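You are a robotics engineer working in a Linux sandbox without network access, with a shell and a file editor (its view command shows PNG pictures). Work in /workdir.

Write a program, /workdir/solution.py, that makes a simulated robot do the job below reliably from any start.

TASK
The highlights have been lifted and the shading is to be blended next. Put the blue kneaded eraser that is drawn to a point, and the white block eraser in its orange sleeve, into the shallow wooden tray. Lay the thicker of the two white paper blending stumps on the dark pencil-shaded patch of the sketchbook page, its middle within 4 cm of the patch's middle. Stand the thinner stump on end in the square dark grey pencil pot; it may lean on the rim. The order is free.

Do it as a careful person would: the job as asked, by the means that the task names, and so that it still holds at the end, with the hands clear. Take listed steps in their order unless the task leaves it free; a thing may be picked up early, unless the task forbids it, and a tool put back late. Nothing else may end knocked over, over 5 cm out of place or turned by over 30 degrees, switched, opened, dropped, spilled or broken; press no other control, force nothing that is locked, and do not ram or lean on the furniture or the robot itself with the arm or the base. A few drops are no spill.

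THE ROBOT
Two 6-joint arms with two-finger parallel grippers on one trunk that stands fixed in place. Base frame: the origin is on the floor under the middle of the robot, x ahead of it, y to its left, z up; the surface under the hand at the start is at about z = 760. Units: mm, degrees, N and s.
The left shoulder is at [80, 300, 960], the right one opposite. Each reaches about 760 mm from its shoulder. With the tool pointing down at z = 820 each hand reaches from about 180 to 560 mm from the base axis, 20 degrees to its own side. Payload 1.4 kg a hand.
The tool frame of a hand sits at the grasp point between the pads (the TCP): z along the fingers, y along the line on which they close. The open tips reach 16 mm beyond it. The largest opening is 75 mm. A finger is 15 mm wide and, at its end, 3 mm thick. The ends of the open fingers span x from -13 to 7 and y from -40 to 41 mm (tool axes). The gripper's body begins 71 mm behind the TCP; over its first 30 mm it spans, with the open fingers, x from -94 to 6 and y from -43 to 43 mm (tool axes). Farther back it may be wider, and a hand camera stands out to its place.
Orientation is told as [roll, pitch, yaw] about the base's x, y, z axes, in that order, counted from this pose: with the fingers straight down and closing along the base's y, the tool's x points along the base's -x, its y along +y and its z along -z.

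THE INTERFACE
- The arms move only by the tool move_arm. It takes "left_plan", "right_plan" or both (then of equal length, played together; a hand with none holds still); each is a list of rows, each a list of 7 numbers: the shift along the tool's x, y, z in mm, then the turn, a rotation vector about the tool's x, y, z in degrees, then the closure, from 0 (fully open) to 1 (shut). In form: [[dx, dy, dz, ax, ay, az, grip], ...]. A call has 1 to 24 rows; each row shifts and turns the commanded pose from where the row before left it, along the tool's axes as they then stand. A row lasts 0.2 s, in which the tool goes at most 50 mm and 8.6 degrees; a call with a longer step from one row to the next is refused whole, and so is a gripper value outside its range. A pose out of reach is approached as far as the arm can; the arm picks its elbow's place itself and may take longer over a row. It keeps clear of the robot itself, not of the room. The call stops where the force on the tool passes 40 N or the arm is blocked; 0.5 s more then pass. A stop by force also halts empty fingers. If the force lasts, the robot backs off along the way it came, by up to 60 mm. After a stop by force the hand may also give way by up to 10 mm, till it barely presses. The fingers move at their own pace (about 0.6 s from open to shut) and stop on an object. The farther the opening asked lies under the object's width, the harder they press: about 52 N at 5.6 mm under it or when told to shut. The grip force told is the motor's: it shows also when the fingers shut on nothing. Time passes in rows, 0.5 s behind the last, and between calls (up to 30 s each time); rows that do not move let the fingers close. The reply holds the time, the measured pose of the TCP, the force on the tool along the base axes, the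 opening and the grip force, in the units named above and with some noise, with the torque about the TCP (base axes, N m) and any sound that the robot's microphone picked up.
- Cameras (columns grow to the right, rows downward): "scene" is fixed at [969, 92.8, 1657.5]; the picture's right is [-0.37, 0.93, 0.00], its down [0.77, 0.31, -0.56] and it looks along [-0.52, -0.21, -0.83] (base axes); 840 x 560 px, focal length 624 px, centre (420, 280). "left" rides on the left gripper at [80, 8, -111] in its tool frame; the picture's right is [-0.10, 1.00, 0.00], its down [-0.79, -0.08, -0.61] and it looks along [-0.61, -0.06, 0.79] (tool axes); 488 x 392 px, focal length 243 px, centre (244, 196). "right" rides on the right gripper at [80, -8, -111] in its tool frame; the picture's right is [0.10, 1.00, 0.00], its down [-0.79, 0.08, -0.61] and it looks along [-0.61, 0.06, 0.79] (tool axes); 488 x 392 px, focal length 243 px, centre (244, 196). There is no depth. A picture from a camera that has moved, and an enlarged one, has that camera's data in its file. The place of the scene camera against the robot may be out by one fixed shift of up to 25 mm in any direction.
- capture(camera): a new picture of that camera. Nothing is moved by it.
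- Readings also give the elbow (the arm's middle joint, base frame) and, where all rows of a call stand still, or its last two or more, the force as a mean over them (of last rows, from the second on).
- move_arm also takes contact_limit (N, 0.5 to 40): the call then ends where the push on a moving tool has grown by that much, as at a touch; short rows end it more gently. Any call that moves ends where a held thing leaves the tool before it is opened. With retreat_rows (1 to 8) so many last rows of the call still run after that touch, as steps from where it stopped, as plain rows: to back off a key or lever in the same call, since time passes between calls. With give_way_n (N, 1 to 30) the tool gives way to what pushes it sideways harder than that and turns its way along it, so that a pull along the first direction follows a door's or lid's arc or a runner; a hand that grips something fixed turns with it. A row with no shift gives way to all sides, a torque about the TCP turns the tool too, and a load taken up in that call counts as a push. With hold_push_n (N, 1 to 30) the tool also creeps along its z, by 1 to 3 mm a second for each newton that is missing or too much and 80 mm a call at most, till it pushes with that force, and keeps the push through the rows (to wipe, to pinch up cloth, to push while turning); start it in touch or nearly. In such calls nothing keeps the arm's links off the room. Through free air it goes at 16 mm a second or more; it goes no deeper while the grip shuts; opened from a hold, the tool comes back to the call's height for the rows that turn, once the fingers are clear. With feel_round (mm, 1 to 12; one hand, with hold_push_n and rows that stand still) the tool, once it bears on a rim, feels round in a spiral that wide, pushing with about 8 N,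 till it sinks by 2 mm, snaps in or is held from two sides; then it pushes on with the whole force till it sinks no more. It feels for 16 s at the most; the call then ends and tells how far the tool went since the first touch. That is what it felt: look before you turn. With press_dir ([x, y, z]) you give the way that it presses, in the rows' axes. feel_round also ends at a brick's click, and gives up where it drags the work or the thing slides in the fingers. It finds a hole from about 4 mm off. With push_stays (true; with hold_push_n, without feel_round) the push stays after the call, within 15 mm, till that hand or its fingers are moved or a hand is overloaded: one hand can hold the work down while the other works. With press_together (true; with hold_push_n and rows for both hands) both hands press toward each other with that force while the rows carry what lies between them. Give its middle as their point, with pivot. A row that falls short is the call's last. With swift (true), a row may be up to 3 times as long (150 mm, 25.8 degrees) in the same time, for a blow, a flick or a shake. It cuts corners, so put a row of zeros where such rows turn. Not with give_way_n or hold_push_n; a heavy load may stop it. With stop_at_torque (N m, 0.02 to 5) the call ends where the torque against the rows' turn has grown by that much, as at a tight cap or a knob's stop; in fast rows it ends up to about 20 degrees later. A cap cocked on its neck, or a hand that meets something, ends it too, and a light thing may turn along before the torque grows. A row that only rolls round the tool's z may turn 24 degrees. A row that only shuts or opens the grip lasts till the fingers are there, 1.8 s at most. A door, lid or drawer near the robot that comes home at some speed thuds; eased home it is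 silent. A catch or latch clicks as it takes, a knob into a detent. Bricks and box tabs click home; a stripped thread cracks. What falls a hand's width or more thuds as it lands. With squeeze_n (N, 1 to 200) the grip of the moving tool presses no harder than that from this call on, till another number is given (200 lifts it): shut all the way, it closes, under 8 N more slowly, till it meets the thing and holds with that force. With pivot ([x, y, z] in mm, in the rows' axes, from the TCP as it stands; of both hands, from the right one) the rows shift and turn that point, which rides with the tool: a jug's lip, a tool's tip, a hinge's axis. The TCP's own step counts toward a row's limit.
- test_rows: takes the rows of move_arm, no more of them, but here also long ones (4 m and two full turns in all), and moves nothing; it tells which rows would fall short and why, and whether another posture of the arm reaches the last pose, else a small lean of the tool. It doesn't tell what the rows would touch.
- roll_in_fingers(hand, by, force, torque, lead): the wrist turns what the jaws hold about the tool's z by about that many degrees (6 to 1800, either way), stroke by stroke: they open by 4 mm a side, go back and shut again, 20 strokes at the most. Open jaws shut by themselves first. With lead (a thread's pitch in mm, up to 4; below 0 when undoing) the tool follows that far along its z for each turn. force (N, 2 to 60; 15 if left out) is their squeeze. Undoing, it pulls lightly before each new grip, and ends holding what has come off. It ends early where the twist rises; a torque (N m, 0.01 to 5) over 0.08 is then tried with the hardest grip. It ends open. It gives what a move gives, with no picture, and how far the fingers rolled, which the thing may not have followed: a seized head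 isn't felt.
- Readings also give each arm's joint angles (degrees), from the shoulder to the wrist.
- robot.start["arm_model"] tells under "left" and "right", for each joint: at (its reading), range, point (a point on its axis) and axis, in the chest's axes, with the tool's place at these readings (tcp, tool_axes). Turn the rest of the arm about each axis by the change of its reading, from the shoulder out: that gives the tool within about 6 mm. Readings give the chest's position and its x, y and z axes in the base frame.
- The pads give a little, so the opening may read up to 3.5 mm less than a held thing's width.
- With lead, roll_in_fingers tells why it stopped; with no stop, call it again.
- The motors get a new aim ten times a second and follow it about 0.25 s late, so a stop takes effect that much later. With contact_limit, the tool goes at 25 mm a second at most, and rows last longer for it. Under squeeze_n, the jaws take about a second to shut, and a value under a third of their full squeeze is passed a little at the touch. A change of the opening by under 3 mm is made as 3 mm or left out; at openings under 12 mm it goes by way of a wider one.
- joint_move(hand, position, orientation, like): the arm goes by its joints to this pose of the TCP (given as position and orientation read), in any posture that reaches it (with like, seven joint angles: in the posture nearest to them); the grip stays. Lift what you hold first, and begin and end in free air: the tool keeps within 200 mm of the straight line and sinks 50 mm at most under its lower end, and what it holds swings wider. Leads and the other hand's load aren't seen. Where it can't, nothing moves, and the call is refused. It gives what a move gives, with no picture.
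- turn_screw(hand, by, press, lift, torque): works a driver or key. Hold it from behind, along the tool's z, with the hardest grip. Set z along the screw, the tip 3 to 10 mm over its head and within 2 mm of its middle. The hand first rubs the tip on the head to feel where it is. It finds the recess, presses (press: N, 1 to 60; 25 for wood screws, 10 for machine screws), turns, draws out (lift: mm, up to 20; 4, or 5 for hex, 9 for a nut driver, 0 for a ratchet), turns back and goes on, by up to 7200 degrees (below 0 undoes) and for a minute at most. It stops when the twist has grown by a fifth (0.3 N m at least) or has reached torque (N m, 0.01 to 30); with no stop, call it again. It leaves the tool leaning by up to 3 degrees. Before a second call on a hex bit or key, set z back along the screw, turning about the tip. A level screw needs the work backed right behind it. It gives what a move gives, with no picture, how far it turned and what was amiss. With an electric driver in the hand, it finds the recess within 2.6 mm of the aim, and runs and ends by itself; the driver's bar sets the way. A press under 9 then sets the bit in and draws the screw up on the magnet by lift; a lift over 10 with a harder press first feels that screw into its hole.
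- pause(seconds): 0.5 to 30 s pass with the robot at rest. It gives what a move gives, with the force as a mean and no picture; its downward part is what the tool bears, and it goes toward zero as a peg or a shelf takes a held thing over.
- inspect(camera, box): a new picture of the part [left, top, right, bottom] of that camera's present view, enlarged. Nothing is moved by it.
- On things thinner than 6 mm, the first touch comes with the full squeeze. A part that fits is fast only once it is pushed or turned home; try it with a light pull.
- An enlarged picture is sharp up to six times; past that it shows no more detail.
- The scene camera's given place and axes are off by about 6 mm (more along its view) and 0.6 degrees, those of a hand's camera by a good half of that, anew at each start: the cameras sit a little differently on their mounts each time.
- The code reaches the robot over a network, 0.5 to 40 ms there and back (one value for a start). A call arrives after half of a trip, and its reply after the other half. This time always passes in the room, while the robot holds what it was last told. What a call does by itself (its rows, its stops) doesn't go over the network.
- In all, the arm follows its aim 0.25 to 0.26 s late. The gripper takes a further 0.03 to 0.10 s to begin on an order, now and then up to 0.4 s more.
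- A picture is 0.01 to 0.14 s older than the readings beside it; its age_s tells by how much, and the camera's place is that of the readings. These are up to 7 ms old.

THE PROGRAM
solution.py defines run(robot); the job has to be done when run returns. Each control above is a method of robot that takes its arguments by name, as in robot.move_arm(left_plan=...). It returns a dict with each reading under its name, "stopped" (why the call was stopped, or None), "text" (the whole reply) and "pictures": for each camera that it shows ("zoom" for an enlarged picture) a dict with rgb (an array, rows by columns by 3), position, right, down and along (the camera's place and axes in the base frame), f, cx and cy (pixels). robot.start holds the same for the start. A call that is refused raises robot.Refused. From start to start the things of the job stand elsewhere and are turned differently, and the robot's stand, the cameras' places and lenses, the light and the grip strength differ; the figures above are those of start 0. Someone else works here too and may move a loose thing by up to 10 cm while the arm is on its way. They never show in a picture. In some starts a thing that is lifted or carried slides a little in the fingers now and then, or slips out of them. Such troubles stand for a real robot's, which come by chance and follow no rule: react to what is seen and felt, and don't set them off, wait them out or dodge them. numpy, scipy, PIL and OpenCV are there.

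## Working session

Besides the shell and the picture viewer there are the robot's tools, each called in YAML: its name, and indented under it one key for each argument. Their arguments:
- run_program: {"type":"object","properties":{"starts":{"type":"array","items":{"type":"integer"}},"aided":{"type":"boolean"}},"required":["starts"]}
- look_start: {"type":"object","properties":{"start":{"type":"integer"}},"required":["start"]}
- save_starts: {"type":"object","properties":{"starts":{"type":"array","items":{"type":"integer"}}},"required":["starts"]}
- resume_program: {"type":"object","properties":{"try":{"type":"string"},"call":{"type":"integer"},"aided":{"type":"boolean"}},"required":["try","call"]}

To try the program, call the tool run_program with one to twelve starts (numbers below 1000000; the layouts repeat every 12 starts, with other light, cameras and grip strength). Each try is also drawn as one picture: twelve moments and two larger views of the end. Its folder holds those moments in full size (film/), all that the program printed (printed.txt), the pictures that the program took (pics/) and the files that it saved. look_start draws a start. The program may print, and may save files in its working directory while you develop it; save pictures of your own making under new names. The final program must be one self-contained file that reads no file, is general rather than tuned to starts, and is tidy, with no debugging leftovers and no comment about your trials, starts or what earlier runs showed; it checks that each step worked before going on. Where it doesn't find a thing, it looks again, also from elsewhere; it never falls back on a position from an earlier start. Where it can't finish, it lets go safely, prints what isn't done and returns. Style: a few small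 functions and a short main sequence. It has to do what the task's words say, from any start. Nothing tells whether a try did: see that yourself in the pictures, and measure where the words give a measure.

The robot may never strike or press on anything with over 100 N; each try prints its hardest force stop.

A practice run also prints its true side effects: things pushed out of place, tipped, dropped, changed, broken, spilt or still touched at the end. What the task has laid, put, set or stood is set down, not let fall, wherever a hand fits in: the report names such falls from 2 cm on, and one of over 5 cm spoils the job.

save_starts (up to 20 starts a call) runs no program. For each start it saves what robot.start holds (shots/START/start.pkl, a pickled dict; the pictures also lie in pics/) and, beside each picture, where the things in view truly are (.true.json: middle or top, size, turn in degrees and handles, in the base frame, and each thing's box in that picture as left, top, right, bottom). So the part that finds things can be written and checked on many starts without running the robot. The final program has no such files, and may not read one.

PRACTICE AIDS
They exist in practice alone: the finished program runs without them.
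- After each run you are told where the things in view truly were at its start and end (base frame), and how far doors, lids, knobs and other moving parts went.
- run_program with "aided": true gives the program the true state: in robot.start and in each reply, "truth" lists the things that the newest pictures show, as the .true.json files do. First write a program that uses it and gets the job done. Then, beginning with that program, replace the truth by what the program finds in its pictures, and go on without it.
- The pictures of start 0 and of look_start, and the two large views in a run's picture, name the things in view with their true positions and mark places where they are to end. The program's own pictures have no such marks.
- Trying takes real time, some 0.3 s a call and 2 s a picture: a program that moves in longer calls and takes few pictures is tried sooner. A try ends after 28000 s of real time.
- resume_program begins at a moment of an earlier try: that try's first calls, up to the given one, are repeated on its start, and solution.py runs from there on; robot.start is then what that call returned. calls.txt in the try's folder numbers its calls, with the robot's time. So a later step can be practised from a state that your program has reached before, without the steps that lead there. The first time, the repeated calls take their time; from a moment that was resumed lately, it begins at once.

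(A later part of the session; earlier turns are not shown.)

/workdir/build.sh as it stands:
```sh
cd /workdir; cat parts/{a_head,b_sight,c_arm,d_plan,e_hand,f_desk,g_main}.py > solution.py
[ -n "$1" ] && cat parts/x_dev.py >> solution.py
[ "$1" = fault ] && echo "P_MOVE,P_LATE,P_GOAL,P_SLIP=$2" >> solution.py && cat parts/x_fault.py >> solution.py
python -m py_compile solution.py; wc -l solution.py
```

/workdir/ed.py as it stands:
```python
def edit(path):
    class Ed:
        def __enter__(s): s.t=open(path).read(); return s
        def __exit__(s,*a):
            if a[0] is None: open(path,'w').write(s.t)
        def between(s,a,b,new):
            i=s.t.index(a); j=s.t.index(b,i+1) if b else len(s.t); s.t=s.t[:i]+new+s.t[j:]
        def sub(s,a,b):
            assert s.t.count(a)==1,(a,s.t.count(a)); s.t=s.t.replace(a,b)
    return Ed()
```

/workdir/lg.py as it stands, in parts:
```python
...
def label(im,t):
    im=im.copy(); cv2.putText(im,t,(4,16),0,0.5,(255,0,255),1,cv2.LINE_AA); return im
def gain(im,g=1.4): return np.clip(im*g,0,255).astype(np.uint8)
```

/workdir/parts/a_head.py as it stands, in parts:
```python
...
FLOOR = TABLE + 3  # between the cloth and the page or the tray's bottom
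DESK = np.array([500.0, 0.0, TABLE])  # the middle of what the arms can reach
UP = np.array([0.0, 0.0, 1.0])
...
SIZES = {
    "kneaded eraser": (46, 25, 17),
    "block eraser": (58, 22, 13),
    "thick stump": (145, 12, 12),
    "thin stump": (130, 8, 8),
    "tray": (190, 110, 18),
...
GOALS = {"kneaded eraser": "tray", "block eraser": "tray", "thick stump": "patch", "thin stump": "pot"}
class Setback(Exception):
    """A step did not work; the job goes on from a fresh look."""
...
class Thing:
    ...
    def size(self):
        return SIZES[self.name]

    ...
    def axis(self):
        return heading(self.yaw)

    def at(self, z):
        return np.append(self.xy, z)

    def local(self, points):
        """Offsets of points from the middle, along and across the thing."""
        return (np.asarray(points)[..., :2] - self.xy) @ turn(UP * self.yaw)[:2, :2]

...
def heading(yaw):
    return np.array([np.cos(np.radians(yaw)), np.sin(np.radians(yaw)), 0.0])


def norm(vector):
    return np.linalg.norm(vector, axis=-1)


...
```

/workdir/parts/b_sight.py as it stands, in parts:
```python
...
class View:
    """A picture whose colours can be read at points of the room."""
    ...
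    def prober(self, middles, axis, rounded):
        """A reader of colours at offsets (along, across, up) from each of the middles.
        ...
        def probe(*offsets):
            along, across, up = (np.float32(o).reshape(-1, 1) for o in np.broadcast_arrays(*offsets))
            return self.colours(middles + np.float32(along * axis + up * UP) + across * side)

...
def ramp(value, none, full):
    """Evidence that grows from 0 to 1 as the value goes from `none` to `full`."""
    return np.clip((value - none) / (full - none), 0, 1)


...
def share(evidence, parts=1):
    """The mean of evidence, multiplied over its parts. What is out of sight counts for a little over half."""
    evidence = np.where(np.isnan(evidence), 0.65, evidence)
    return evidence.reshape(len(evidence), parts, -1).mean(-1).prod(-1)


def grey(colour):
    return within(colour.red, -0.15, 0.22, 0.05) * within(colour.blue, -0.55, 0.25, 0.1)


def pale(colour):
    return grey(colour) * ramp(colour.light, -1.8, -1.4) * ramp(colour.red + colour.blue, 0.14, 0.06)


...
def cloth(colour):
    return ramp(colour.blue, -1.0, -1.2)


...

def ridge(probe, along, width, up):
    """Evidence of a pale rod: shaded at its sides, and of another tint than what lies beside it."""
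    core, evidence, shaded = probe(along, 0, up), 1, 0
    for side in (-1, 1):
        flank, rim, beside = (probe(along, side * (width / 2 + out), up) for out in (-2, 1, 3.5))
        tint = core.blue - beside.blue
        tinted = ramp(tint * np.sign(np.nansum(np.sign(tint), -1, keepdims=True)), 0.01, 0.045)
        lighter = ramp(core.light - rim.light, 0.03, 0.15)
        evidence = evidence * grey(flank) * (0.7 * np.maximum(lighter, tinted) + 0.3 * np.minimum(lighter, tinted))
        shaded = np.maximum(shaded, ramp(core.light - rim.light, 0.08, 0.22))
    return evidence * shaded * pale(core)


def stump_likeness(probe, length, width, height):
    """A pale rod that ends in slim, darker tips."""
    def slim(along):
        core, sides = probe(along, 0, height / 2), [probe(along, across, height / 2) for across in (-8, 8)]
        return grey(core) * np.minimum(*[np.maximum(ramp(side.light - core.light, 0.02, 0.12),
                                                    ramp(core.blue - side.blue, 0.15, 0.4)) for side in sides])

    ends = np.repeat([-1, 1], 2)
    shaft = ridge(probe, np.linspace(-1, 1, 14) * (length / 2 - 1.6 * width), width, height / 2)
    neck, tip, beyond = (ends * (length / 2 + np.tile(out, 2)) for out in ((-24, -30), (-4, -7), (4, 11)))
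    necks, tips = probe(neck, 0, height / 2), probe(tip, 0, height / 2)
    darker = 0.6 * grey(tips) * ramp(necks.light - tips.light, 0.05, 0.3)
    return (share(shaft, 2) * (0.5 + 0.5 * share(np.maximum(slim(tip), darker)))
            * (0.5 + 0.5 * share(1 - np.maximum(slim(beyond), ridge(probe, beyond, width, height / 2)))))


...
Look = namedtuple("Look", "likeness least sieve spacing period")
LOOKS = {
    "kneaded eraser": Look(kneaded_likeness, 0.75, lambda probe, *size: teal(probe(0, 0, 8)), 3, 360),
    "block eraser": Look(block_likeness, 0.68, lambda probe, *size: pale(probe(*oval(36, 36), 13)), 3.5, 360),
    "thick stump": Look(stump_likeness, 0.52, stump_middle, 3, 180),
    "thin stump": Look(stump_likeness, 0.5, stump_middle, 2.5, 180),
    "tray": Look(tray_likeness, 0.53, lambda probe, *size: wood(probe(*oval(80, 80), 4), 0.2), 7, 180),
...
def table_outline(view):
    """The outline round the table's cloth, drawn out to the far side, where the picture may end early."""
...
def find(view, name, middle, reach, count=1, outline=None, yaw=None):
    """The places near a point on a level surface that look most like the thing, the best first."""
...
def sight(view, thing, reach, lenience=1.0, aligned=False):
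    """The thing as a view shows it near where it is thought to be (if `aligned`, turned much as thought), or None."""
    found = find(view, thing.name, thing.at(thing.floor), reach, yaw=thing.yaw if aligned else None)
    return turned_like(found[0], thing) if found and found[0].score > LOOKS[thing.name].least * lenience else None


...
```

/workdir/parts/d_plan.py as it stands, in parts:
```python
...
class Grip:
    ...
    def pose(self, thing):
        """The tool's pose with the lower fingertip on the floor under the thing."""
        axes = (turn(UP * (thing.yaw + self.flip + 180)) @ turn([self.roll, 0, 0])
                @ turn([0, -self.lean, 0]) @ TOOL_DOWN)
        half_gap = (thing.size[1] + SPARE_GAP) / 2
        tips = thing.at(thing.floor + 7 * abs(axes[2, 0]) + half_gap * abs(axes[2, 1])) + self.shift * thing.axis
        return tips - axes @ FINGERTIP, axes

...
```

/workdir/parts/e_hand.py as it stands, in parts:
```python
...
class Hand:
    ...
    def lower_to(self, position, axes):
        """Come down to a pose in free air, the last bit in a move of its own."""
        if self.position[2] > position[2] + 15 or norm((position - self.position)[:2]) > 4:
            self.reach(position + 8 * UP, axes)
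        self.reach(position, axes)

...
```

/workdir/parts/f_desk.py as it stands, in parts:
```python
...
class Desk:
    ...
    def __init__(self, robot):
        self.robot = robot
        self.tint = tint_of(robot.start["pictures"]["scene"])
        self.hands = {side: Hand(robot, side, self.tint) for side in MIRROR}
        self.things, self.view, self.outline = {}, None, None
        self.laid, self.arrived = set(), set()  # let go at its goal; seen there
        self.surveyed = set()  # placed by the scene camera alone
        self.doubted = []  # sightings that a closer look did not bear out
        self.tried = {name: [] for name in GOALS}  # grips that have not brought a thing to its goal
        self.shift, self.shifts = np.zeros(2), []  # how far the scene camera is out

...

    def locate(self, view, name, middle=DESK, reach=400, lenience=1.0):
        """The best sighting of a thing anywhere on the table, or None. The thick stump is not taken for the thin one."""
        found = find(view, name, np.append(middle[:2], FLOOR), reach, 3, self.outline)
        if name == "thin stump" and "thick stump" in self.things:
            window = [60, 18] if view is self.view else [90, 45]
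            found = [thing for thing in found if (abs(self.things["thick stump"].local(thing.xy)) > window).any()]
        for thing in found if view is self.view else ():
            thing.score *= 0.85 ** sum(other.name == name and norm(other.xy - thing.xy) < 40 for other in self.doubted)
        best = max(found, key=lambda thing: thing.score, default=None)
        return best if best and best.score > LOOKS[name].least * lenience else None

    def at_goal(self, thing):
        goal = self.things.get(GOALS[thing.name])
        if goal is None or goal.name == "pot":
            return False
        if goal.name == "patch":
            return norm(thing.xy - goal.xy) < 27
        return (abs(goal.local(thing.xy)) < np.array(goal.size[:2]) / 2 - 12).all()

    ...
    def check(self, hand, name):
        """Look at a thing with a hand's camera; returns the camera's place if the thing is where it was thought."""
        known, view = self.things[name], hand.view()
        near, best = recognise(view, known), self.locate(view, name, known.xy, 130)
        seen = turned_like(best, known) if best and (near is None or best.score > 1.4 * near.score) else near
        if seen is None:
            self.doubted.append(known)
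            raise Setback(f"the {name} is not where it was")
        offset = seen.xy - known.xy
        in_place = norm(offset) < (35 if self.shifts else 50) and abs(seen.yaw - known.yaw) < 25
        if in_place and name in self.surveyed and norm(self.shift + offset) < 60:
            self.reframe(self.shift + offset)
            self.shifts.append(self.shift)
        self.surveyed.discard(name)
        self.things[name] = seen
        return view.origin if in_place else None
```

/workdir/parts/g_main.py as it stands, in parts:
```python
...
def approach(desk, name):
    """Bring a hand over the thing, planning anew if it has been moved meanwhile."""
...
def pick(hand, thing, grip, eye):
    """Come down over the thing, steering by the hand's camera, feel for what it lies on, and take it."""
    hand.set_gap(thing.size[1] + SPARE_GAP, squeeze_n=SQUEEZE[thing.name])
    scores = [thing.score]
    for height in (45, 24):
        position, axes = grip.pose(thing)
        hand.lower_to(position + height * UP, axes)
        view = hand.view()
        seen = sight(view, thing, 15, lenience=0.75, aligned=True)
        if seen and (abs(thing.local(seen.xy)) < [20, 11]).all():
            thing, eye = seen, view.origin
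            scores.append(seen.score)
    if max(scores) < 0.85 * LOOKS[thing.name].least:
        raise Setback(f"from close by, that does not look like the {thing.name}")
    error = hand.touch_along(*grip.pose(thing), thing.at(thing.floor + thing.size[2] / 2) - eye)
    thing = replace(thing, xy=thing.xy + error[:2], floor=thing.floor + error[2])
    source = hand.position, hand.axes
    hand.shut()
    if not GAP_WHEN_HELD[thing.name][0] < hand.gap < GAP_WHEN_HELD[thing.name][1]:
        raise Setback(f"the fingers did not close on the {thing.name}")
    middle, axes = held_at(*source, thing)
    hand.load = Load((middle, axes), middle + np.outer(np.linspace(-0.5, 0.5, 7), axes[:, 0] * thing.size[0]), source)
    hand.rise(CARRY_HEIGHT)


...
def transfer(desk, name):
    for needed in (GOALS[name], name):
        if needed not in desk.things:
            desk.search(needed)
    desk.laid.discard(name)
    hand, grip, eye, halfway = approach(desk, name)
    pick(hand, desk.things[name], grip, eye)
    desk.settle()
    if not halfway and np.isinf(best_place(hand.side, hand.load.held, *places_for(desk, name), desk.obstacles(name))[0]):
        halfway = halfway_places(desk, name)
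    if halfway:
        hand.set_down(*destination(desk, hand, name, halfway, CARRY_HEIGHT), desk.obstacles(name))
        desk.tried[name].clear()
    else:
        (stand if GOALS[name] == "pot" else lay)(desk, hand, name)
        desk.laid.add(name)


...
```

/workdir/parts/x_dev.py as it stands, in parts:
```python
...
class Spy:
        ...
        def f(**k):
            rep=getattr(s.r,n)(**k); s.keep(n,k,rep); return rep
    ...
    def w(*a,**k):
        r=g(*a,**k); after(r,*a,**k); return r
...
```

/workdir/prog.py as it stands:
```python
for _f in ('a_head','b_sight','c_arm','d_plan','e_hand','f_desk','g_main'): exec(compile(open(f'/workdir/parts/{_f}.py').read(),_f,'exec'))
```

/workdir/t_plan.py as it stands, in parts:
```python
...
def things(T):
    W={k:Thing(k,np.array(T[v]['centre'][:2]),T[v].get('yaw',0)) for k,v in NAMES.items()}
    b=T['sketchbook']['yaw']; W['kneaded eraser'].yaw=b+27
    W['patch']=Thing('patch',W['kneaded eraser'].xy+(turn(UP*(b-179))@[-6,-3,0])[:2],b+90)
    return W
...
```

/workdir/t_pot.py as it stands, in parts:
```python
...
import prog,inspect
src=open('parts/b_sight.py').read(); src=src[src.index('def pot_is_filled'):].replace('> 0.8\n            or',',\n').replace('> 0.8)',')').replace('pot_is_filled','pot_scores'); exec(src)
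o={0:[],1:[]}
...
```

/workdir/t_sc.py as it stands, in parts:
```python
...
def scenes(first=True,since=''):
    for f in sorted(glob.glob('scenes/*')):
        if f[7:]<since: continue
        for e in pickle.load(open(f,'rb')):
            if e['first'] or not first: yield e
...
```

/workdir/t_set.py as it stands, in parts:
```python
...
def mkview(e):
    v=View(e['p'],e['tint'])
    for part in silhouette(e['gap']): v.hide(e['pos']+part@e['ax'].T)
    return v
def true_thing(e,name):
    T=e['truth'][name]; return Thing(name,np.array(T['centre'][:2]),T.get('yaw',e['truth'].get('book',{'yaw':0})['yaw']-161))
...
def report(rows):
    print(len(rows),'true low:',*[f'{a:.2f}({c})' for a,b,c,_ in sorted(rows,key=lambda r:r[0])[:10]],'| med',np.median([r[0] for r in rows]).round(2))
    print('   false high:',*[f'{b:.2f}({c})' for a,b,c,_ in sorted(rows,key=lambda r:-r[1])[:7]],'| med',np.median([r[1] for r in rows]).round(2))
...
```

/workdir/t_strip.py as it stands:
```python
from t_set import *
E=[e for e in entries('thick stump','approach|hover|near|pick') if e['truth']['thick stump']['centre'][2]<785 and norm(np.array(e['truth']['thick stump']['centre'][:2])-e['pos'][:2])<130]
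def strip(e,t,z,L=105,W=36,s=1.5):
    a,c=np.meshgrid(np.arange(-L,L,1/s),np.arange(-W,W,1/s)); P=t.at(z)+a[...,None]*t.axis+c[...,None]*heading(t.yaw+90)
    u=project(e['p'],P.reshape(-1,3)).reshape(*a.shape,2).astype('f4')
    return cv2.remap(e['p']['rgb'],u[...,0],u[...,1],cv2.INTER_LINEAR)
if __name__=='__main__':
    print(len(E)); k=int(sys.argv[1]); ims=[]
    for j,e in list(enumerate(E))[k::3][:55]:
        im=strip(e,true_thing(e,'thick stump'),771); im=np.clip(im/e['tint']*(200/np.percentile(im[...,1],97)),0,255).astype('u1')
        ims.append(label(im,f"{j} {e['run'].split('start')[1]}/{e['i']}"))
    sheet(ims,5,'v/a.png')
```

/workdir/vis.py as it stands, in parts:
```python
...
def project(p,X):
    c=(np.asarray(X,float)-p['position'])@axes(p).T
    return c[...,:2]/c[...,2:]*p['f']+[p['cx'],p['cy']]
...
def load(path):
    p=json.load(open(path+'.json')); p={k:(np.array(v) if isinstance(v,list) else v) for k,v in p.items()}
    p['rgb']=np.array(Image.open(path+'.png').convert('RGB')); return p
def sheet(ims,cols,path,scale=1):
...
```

View /workdir/v/a.png

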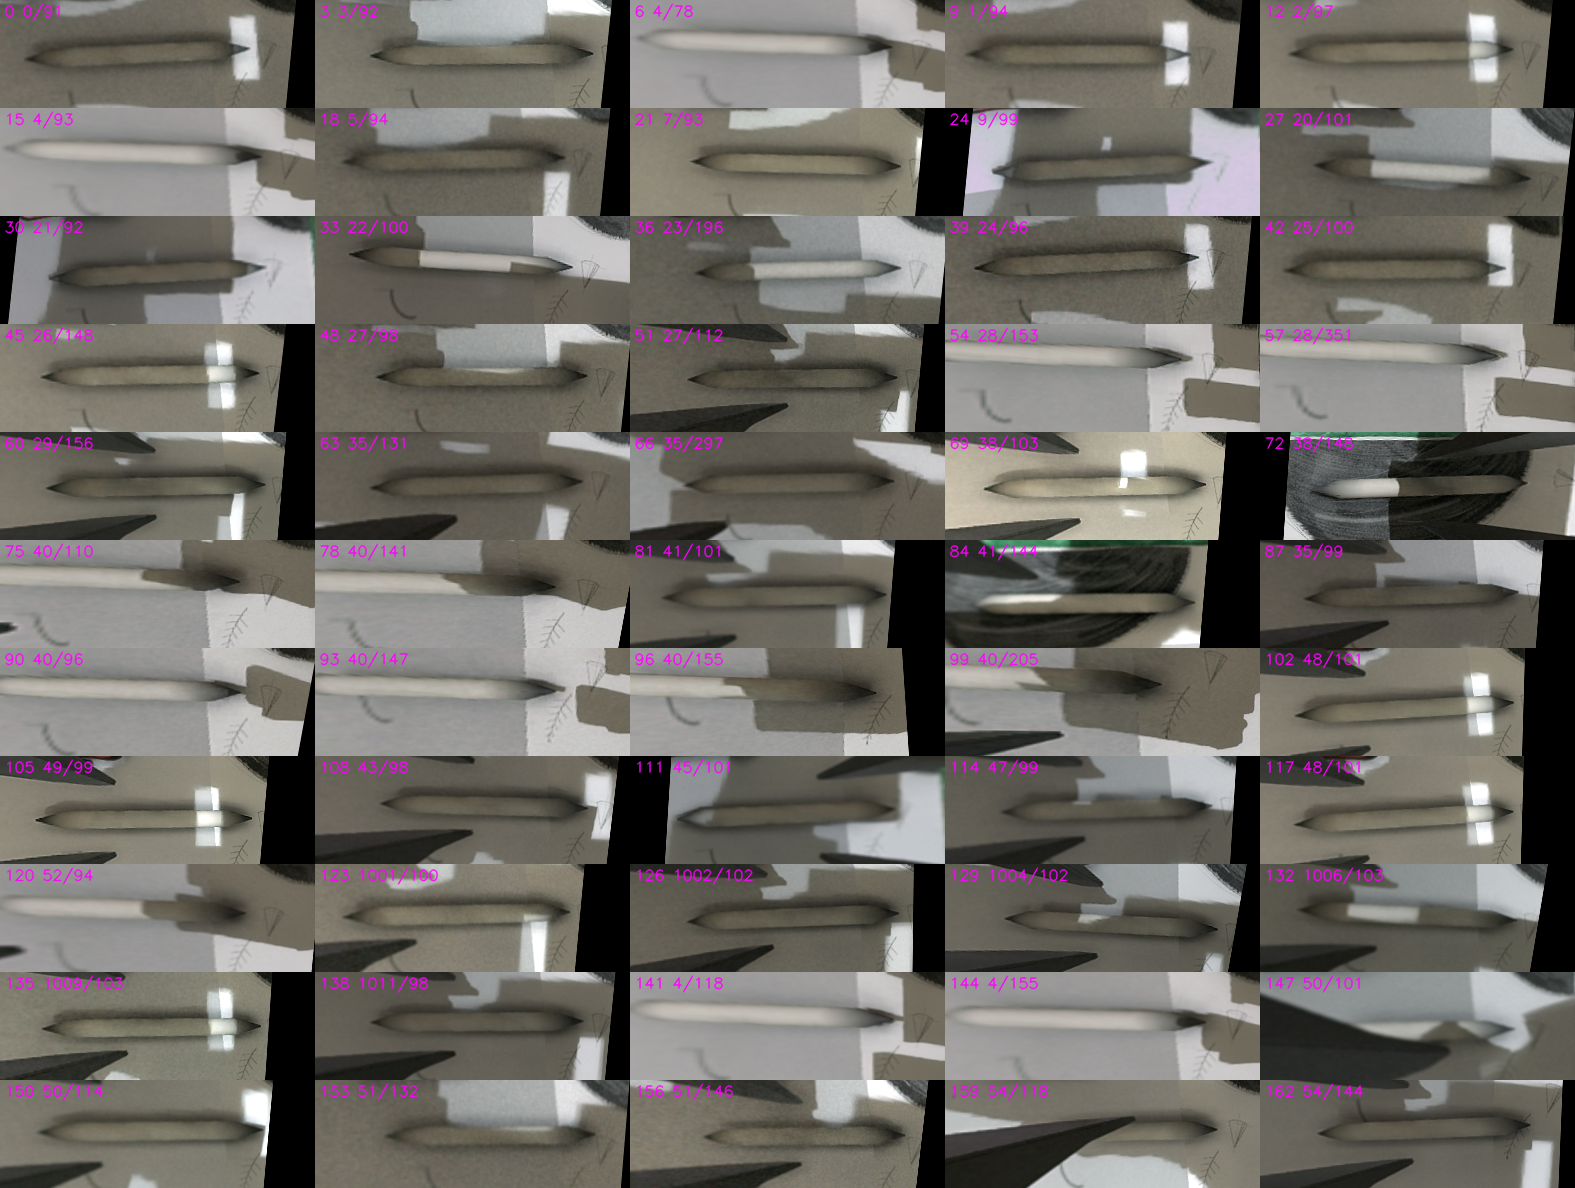

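```bash
cd /workdir && cat > t_prof.py <<'EOF'
from t_strip import *
def tmpl(probe):
    al=np.linspace(-50,50,21); core=probe(al,0,6).light
    s=[np.clip(core-np.minimum(probe(al,k*6.5,6).light,probe(al,k*8,6).light),-.05,.25) for k in(-1,1)]
    sym=-abs(probe(al,-2.5,6).light-probe(al,2.5,6).light).clip(0,.1)
    sh=np.nan_to_num(np.minimum(*s)+0.5*(s[0]+s[1])/2+0.5*sym,nan=0.03).mean(-1)
    t=0
    for e in(-1,1):
        tip=probe(e*np.array([64,68.]),0,6).light.mean(-1); ne=probe(e*np.array([44,50.]),0,6).light.mean(-1); be=probe(e*np.array([76,79.]),0,6).light.mean(-1)
        t=t+np.nan_to_num(np.clip(ne-tip,0,.4)+np.clip(be-tip,0,.4),nan=0.1)
    return sh+0.1*t
out=[]
for j,e in enumerate(E):
    v=mkview(e); t=true_thing(e,'thick stump'); best=(-9,)
    a,c=np.meshgrid(np.arange(-60,40,3.),np.arange(-24,24,1.5))
    for z in range(-24,33,8):
        ray=t.at(771)-v.origin; M=t.at(765+z)+np.append(ray[:2]*z/ray[2],0)*0.5+a.reshape(-1,1)*t.axis*(1 if (t.axis@ray)<0 else -1)+c.reshape(-1,1)*heading(t.yaw+90)
        for y in np.arange(-7,7.1,1.75):
            s=tmpl(v.prober(M,heading(t.yaw+y),True)); k=s.argmax()
            if s[k]>best[0]: best=(s[k],M[k],t.yaw+y)
    out.append(best)
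pickle.dump(out,open('thick_fit.pkl','wb'))
EOF
time python t_prof.py; cat > t_prof2.py <<'EOF'
from t_strip import *
F=pickle.load(open('thick_fit.pkl','rb'))
np.set_printoptions(linewidth=200,precision=2,suppress=True)
X=np.array([-14,-11,-9.5,-8,-7,-6,-5,-4,-2,0,2,4,5,6,7,8,9.5,11,14]); A=np.array([30,44,50,56,60,64,66,68,70,72,74,77,80,84])
R={k:[] for k in 'lbrt'}; sc=[]
for e,(s,m,y) in zip(E,F):
    v=mkview(e); p=v.prober(m[None],heading(y),True); al=np.linspace(-50,50,21)
    C=[p(al,x,6) for x in X]; c0=C[9]
    R['l'].append([np.nanmedian(c.light-c0.light) for c in C]); R['b'].append([np.nanmedian(c.blue-c0.blue) for c in C]); R['r'].append([np.nanmedian(c.red-c0.red) for c in C])
    sg=np.sign(heading(y)@(v.origin-m)); R['t'].append([(p(sg*k*A,0,6).light-p(sg*k*44,0,6).light)[0] for k in(1,-1)])
    sc.append(stump_likeness(p,145,12,12)[0])
print(X)
for k in 'lbr': print(k); print(np.nanpercentile(R[k],[10,50,90],0))
print(A); T=np.array(R['t'])
for k in(0,1): print('near far'.split()[k]); print(np.nanpercentile(T[:,k],[10,50,90],0))
print(np.percentile(sc,[5,25,50,75]),np.percentile([f[0] for f in F],[5,25,50,75]),np.percentile([f[1][2]-765 for f in F],[5,25,50,75,95]))
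EOF
python t_prof2.py 2>/dev/null
```

```text
[-14.  -11.   -9.5  -8.   -7.   -6.   -5.   -4.   -2.    0.    2.    4.    5.    6.    7.    8.    9.5  11.   14. ]
l
[[-0.26 -0.46 -0.54 -0.48 -0.41 -0.35 -0.26 -0.15 -0.04  0.   -0.03 -0.12 -0.22 -0.31 -0.32 -0.39 -0.4  -0.46 -0.44]
 [-0.13 -0.24 -0.32 -0.35 -0.28 -0.18 -0.12 -0.07 -0.02  0.   -0.   -0.06 -0.13 -0.21 -0.22 -0.19 -0.11 -0.04  0.04]
 [ 0.1   0.   -0.09 -0.14 -0.1  -0.07 -0.04 -0.02  0.    0.    0.02  0.01 -0.03 -0.1  -0.15 -0.1   0.    0.08  0.15]]
b
[[ 0.04  0.02  0.   -0.01 -0.01 -0.02 -0.02 -0.02 -0.01  0.   -0.   -0.01 -0.01 -0.01 -0.01  0.    0.02  0.04  0.02]
 [ 0.06  0.05  0.04  0.03  0.01  0.01 -0.   -0.01 -0.    0.    0.    0.02  0.03  0.04  0.05  0.06  0.06  0.06  0.06]
 [ 0.1   0.11  0.1   0.08  0.07  0.04  0.02  0.01  0.    0.    0.01  0.03  0.04  0.05  0.06  0.07  0.07  0.07  0.07]]
r
[[-0.04 -0.04 -0.04 -0.04 -0.04 -0.03 -0.02 -0.01 -0.    0.   -0.01 -0.01 -0.02 -0.03 -0.03 -0.03 -0.03 -0.04 -0.03]
 [-0.02 -0.01 -0.02 -0.02 -0.01 -0.    0.    0.    0.    0.   -0.   -0.01 -0.01 -0.02 -0.02 -0.02 -0.02 -0.01 -0.01]
 [ 0.    0.   -0.    0.    0.    0.01  0.01  0.01  0.01  0.    0.    0.    0.   -0.   -0.01 -0.01 -0.01 -0.01 -0.  ]]
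[30 44 50 56 60 64 66 68 70 72 74 77 80 84]
near
[[-0.22  0.   -0.16 -0.39 -0.66 -1.04 -1.19 -1.29 -1.27 -1.17 -0.99 -0.87 -0.78 -0.78]
 [ 0.05  0.   -0.1  -0.24 -0.38 -0.55 -0.65 -0.74 -0.71 -0.6  -0.43 -0.09  0.04  0.08]
 [ 0.18  0.    0.02 -0.05 -0.12 -0.27 -0.35 -0.37 -0.3   0.01  0.13  0.3   0.55  0.75]]
far
[[-0.07  0.   -0.1  -0.24 -0.38 -0.57 -0.64 -0.71 -0.72 -0.69 -0.48 -0.14 -0.12 -0.11]
 [ 0.    0.   -0.04 -0.15 -0.24 -0.37 -0.46 -0.51 -0.43 -0.26 -0.15 -0.01  0.06  0.07]
 [ 0.09  0.   -0.   -0.06 -0.11 -0.16 -0.18 -0.18 -0.12 -0.03  0.05  0.23  0.23  0.27]]
[0.14 0.31 0.43 0.53] [0.2  0.35 0.41 0.46] [-24. -16.  -8.   0.  24.]
real	1m55.965s
user	1m54.088s
sys	0m0.449s
```

```bash
cd /workdir && cat > t_thick.py <<'EOF'
# usage: t_thick.py variant...  (functions in thick_var.py): recognise score at the truth, and best false score
from t_strip import *
import prog, multiprocessing as mp
F=pickle.load(open('thick_fit.pkl','rb'))
exec(open('thick_var.py').read())
def one(a):
    var,j=a; e=E[j]; s,m,y=F[j]
    prog.LOOKS['thick stump']=prog.LOOKS['thick stump']._replace(likeness=globals()[var],least=0.01)
    v=mkview(e); t=true_thing(e,'thick stump'); f=Thing(t.name,m[:2],y)
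    ray=m+[0,0,6]-v.origin; best=None
    for z in (-16,-8,0,8,16,24):
        q=m+ray*(FLOOR+z-m[2])/ray[2]
        r=sight(v,Thing(t.name,q[:2],y,floor=FLOOR+z),12,aligned=True)
        if r and (best is None or r.score>best.score): best=r
    f.xy=(m+ray*(FLOOR-m[2])/ray[2])[:2]
    bad=[b for b in find(v,t.name,t.at(FLOOR),110,4) if not (abs(f.local(b.xy))<[110,14]).all()]
    part=None
    if best: 
        PARTS.clear(); globals()[var](v.prober(best.at(best.floor)[None],best.axis,True),145,12,12); part=[float(p[0]) for p in PARTS]
    return (best.score if best else 0,bad[0].score if bad else 0,f"{j}:{e['run'].split('start')[1]}/{e['i']}",(part,bad[0] if bad else None,best))
if __name__=='__main__':
    J=[j for j in range(len(E)) if j not in (147,159,160)]
    for var in sys.argv[1:]:
        with mp.Pool(2) as P: rows=P.map(one,[(var,j) for j in J])
        print(var); report(rows); print('   true pct',np.percentile([r[0] for r in rows],[3,10,25,50]).round(2),'parts',np.percentile([r[3][0] for r in rows if r[3][0]],[10,50],0).round(2).tolist())
        pickle.dump(rows,open(f'/tmp/{var}.pkl','wb'))
EOF
cat > thick_var.py <<'EOF'
PARTS=[]
def build(ridge,bey=(4,11),parts=2,w=(.5,.5)):
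  def f(probe, length, width, height):
    def slim(along):
        core, sides = probe(along, 0, height / 2), [probe(along, across, height / 2) for across in (-8, 8)]
        return grey(core) * np.minimum(*[np.maximum(ramp(side.light - core.light, 0.02, 0.12),
                                                    ramp(core.blue - side.blue, 0.15, 0.4)) for side in sides])
    ends = np.repeat([-1, 1], 2)
    shaft = ridge(probe, np.linspace(-1, 1, 14) * (length / 2 - 1.6 * width), width, height / 2)
    neck, tip, beyond = (ends * (length / 2 + np.tile(out, 2)) for out in ((-24, -30), (-4, -7), bey))
    necks, tips = probe(neck, 0, height / 2), probe(tip, 0, height / 2)
    darker = 0.6 * grey(tips) * ramp(necks.light - tips.light, 0.05, 0.3)
    PARTS[:]=(share(shaft, parts) , (1-w[0] + w[0] * share(np.maximum(slim(tip), darker))),
             (1-w[1] + w[1] * share(1 - np.maximum(slim(beyond), ridge(probe, beyond, width, height / 2)))))
    return np.prod(PARTS,0)
  return f
old=build(ridge)
def ridgeA(probe, along, width, up):
    core, evidence, shaded = probe(along, 0, up), 1, 0
    for side in (-1, 1):
        flank, rim, halo, beside = (probe(along, side * (width / 2 + out), up) for out in (-2, 1, 3, 5))
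        shade = core.light - np.minimum(rim.light, halo.light)
        tint = beside.blue - core.blue
        lighter, tinted = ramp(shade, 0.03, 0.13), np.maximum(ramp(tint, 0, 0.04), ramp(-tint, 0.25, 0.45))
        evidence = evidence * grey(flank) * (0.8 * np.maximum(lighter, tinted) + 0.2 * np.minimum(lighter, tinted))
        shaded = np.maximum(shaded, ramp(shade, 0.06, 0.16))
    return evidence * shaded * pale(core)
A=build(ridgeA,(6,12),w=(.65,.5))
EOF
time python t_thick.py old A
```

```text
old
161 true low: 0.11(48:27/98) 0.13(143:4/125) 0.18(97:40/158) 0.27(88:35/102) 0.29(38:23/203) 0.33(92:40/103) 0.35(130:1004/105) 0.35(115:47/102) 0.36(153:51/132) 0.38(146:4/162) | med 0.66
   false high: 0.48(17:4/100) 0.44(48:27/98) 0.44(8:4/90) 0.43(79:40/144) 0.42(50:27/109) 0.42(37:23/200) 0.42(38:23/203) | med 0.35
   true pct [0.33 0.43 0.54 0.66] parts [[0.48, 0.84, 0.88], [0.69, 1.0, 0.96]]
A
161 true low: 0.15(143:4/125) 0.18(48:27/98) 0.39(8:4/90) 0.40(97:40/158) 0.43(17:4/100) 0.44(88:35/102) 0.45(92:40/103) 0.45(130:1004/105) 0.51(145:4/159) 0.54(38:23/203) | med 0.83
   false high: 0.64(17:4/100) 0.63(48:27/98) 0.58(8:4/90) 0.48(38:23/203) 0.45(32:21/99) 0.45(37:23/200) 0.43(112:45/104) | med 0.36
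   true pct [0.44 0.6  0.72 0.83] parts [[0.67, 0.84, 0.91], [0.88, 1.0, 0.98]]
real	5m55.122s
user	11m17.182s
sys	0m2.145s
```

```bash
cd /workdir && cat > t_thick2.py <<'EOF'
from t_strip import *
rows=pickle.load(open(f'/tmp/{sys.argv[1]}.pkl','rb')); ims=[]
for r in sorted(rows,key=lambda r:r[0])[:8]+sorted(rows,key=lambda r:-r[1])[3:7]:
    e=E[int(r[2].split(':')[0])]; p=e['p']; im=np.ascontiguousarray(gain(p['rgb'],1.2))
    for t,col in ((r[3][1],(255,0,0)),(r[3][2],(0,255,255))):
        if t:
            for k in(-1,1): cv2.circle(im,tuple(project(p,t.at(t.floor+6)+k*72*t.axis).astype(int).tolist()),3,col,-1)
    ims.append(label(im[:260,44:444],f'{r[2]} {r[0]:.2f} {r[1]:.2f}'))
sheet(ims,4,'v/a.png')
EOF
python t_thick2.py A
```

```text
(no output)
```

View /workdir/v/a.png

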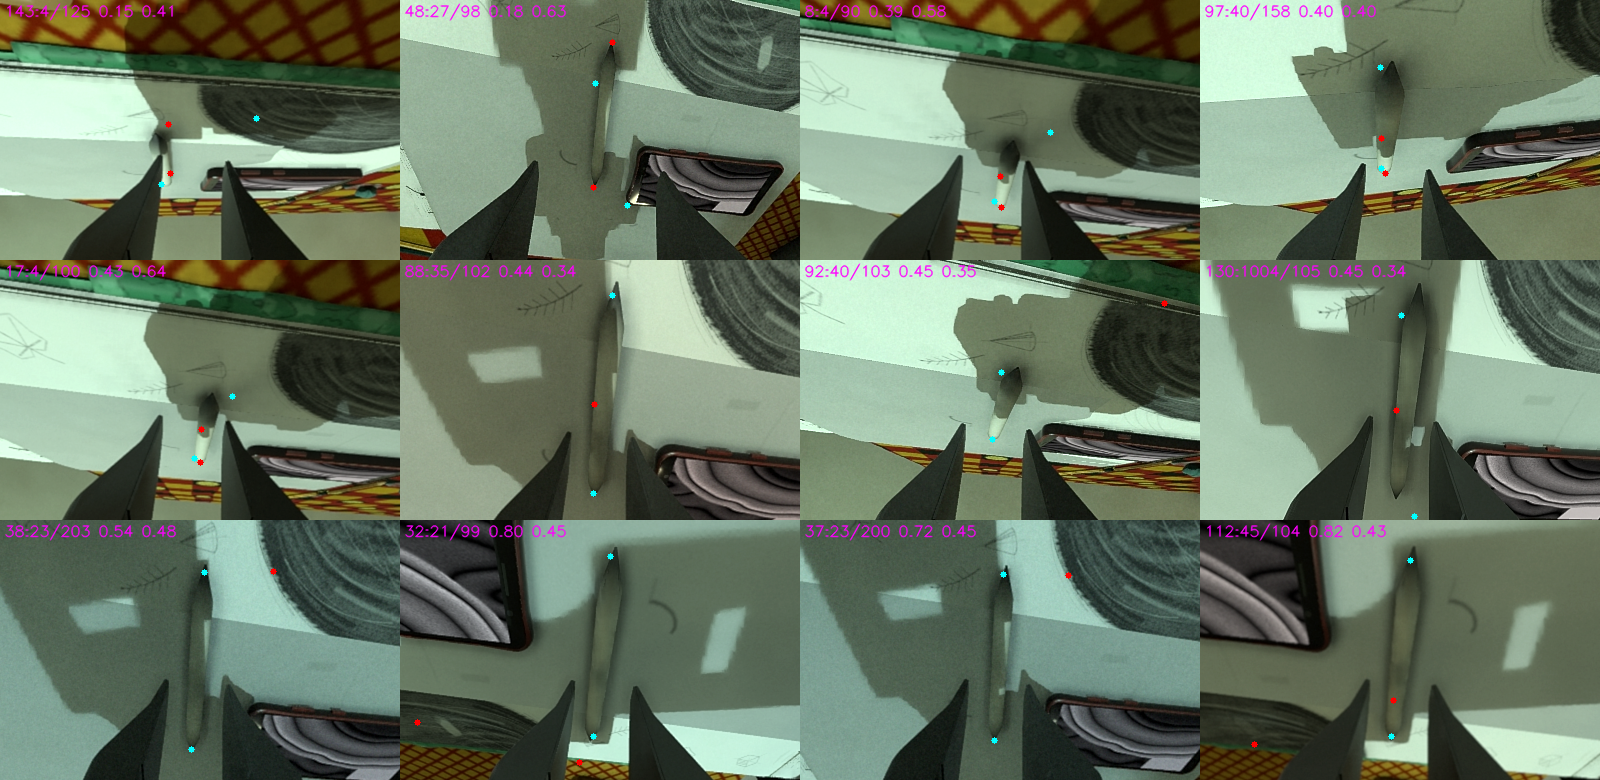

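```bash
cd /workdir && cat > /tmp/e4.py <<'EOF'
import sys; sys.path.insert(0,'/workdir')
from ed import edit
with edit('parts/b_sight.py') as e:
    e.between('def ridge(','def stump_likeness','''def ridge(probe, along, width, up):
    """Evidence of a pale rod: lighter than the shade along its sides, and warmer than paper or bluer than the cloth."""
    core, evidence, shaded = probe(along, 0, up), 1, 0
    for side in (-1, 1):
        flank, rim, halo, beside = (probe(along, side * (width / 2 + out), up) for out in (-2, 1, 3, 5))
        shade, tint = core.light - np.minimum(rim.light, halo.light), beside.blue - core.blue
        lighter, tinted = ramp(shade, 0.03, 0.13), np.maximum(ramp(tint, 0, 0.04), ramp(tint, -0.25, -0.45))
        evidence = evidence * grey(flank) * (0.8 * np.maximum(lighter, tinted) + 0.2 * np.minimum(lighter, tinted))
        shaded = np.maximum(shaded, ramp(shade, 0.06, 0.16))
    return evidence * shaded * pale(core)


''')
    e.sub('(-4, -7), (4, 11)))','(-4, -7), (6, 12)))')
    e.sub('(0.5 + 0.5 * share(np.maximum(slim(tip), darker)))','(0.35 + 0.65 * share(np.maximum(slim(tip), darker)))')
EOF
python /tmp/e4.py && bash build.sh dev && (timeout 560 python t_sc.py thick thin > /tmp/sc.txt 2>&1 & timeout 560 python t_set.py thin > /tmp/set.txt 2>&1; wait; cat /tmp/sc.txt /tmp/set.txt)
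```

```text
1185 solution.py
thick stump
39 true low: 0.76(4/6) 0.85(29/6) 0.86(38/6) 0.86(120/7) 0.86(23/6) 0.87(122/7) 0.87(22/6) 0.88(35/6) 0.88(35/6) 0.88(123/7) | med 0.89
   false high: 0.54(35/6) 0.54(35/6) 0.54(38/6) 0.54(121/7) 0.53(124/7) 0.53(47/6) 0.52(50/6) | med 0.44
thin stump
39 true low: 0.53(49/6) 0.67(121/7) 0.69(40/6) 0.69(40/6) 0.71(25/6) 0.75(124/7) 0.77(52/6) 0.77(28/6) 0.86(4/6) 0.99(128/7) | med 1.0
   false high: 0.62(124/7) 0.53(131/7) 0.52(122/7) 0.52(51/6) 0.51(29/6) 0.51(26/6) 0.50(38/6) | med 0.47
thin stump
163 true low: 0.00(1/144) 0.31(1/141) 0.46(1/137) 0.50(50/153) 0.54(4/212) 0.54(54/193) 0.55(51/191) 0.57(4/209) 0.60(1009/152) 0.61(54/190) | med 0.78
   false high: 0.75(26/201) 0.53(26/198) 0.53(45/144) 0.47(50/159) 0.45(0/141) 0.45(0/138) 0.45(3/139) | med 0.32
```

```bash
cd /workdir && cat > t_thin.py <<'EOF'
from t_sc import *
want=sys.argv[2:]; name=next(k for k in SIZES if k.startswith(sys.argv[1])); ims=[]; done=set()
for e in scenes():
    s=e['run'].split('start')[1]
    if s not in want or s in done: continue
    done.add(s); v=View(e['p'],e['tint']); ol=table_outline(v); t=true_thing(e,name)
    F=find(v,name,DESK+[0,0,3],400,4,ol); tk=true_thing(e,'thick stump')
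    good=[f for f in F if norm(f.xy-t.xy)<50]; bad=[f for f in F if norm(f.xy-t.xy)>75 and (name!='thin stump' or norm(f.xy-tk.xy)>70)]
    for f in (good[:1] or [t])+bad[:1]:
        u=project(e['p'],f.at(767)).astype(int); u=np.clip(u,[100,70],[1680-100,1120-70]); im=np.ascontiguousarray(gain(e['p']['rgb'],1.3))
        for k in(-1,1): cv2.circle(im,tuple(project(e['p'],f.at(767)+k*(f.size[0]/2+3)*f.axis).astype(int).tolist()),1,(0,255,255),-1)
        ims.append(label(cv2.resize(im[u[1]-70:u[1]+70,u[0]-100:u[0]+100],None,fx=2,fy=2,interpolation=cv2.INTER_CUBIC),f'{s} {f.score:.2f}'))
sheet(ims,4,'v/a.png')
EOF
python t_thin.py thin 49 121 124 25 131 122
```

```text
(no output)
```

View /workdir/v/a.png

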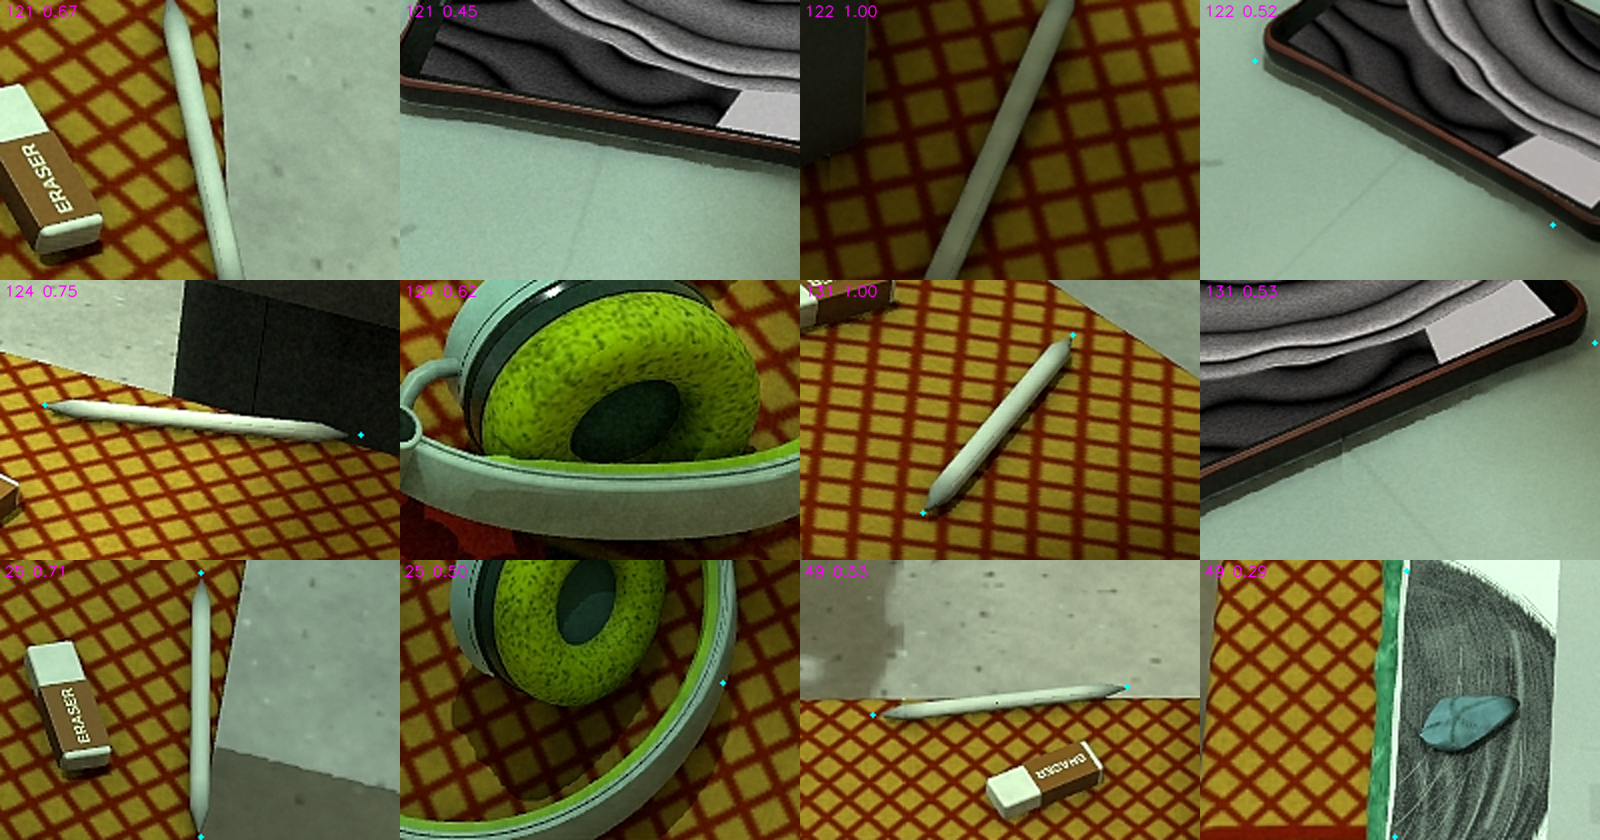

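```bash
cd /workdir && cat > /tmp/e5.py <<'EOF'
import sys; sys.path.insert(0,'/workdir')
from ed import edit
with edit('parts/b_sight.py') as e:
    e.sub('lighter than the shade along its sides, and warmer than paper or bluer than the cloth.','lighter than the shade along its sides, and of another tint than what lies beside it.')
    e.sub('ramp(tint, -0.25, -0.45))','ramp(tint, -0.02, -0.12))')
    e.sub('"thick stump": Look(stump_likeness, 0.52,','"thick stump": Look(stump_likeness, 0.6,')
    e.sub('"thin stump": Look(stump_likeness, 0.5,','"thin stump": Look(stump_likeness, 0.55,')
with edit('parts/f_desk.py') as e:
    e.between('    def locate(','    def at_goal','''    def locate(self, view, name, middle=DESK, reach=400, lenience=1.0):
        """The best sighting of a thing on the table, or None. What is known to be another thing does not count."""
        found = find(view, name, np.append(middle[:2], FLOOR), reach, 4, self.outline)
        if name == "thin stump" and (twin := self.things.get("thick stump")):
            found = [thing for thing in found if (abs(twin.local(thing.xy)) > ([60, 18] if view is self.view else [90, 45])).any()]
        if name in GOALS and (headphones := self.things.get("headphones")):
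            found = [thing for thing in found if norm(thing.xy - headphones.xy) > 100]
        for thing in found if view is self.view else ():
            thing.score *= 0.85 ** sum(other.name == name and norm(other.xy - thing.xy) < 40 for other in self.doubted)
        best = max(found, key=lambda thing: thing.score, default=None)
        return best if best and best.score > LOOKS[name].least * lenience else None

''')
    e.sub('''            self.doubted.append(known)
''','')
    e.sub('# sightings that a closer look did not bear out','# sightings that have not led to a grip')
with edit('parts/g_main.py') as e:
    e.between('    scores = [thing.score]','    error = hand.touch_along','''    confirmed = False
    for height in (75, 45, 24):
        position, axes = grip.pose(thing)
        hand.lower_to(position + height * UP, axes)
        view = hand.view()
        seen = sight(view, thing, 15, lenience=0.78, aligned=True)
        if seen and (abs(thing.local(seen.xy)) < [24, 12]).all():
            thing, eye, confirmed = seen, view.origin, True
    if not confirmed:
        raise Setback(f"from close by, the {thing.name} does not show under the fingers")
''')
    e.sub('''    hand, grip, eye, halfway = approach(desk, name)
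    pick(hand, desk.things[name], grip, eye)
''','''    desk.doubted.append(replace(desk.things[name]))
    hand, grip, eye, halfway = approach(desk, name)
    pick(hand, desk.things[name], grip, eye)
    desk.doubted.clear()
''')
EOF
python /tmp/e5.py && bash build.sh dev; echo 'new=build(ridge,(6,12),w=(.65,.5))' >> thick_var.py; (timeout 570 python t_sc.py thick thin 2>&1)
```

```text
1186 solution.py
thick stump
39 true low: 0.76(4/6) 0.85(29/6) 0.86(38/6) 0.86(120/7) 0.86(23/6) 0.87(122/7) 0.87(22/6) 0.88(35/6) 0.88(35/6) 0.88(123/7) | med 0.89
   false high: 0.62(35/6) 0.62(35/6) 0.59(47/6) 0.58(124/7) 0.57(131/7) 0.57(48/6) 0.56(48/6) | med 0.48
thin stump
39 true low: 0.64(49/6) 0.70(40/6) 0.70(40/6) 0.70(121/7) 0.82(28/6) 0.85(25/6) 0.85(124/7) 0.89(4/6) 0.91(52/6) 0.99(128/7) | med 1.0
   false high: 0.84(124/7) 0.61(131/7) 0.57(38/6) 0.56(29/6) 0.55(48/6) 0.55(48/6) 0.54(122/7) | med 0.51
```

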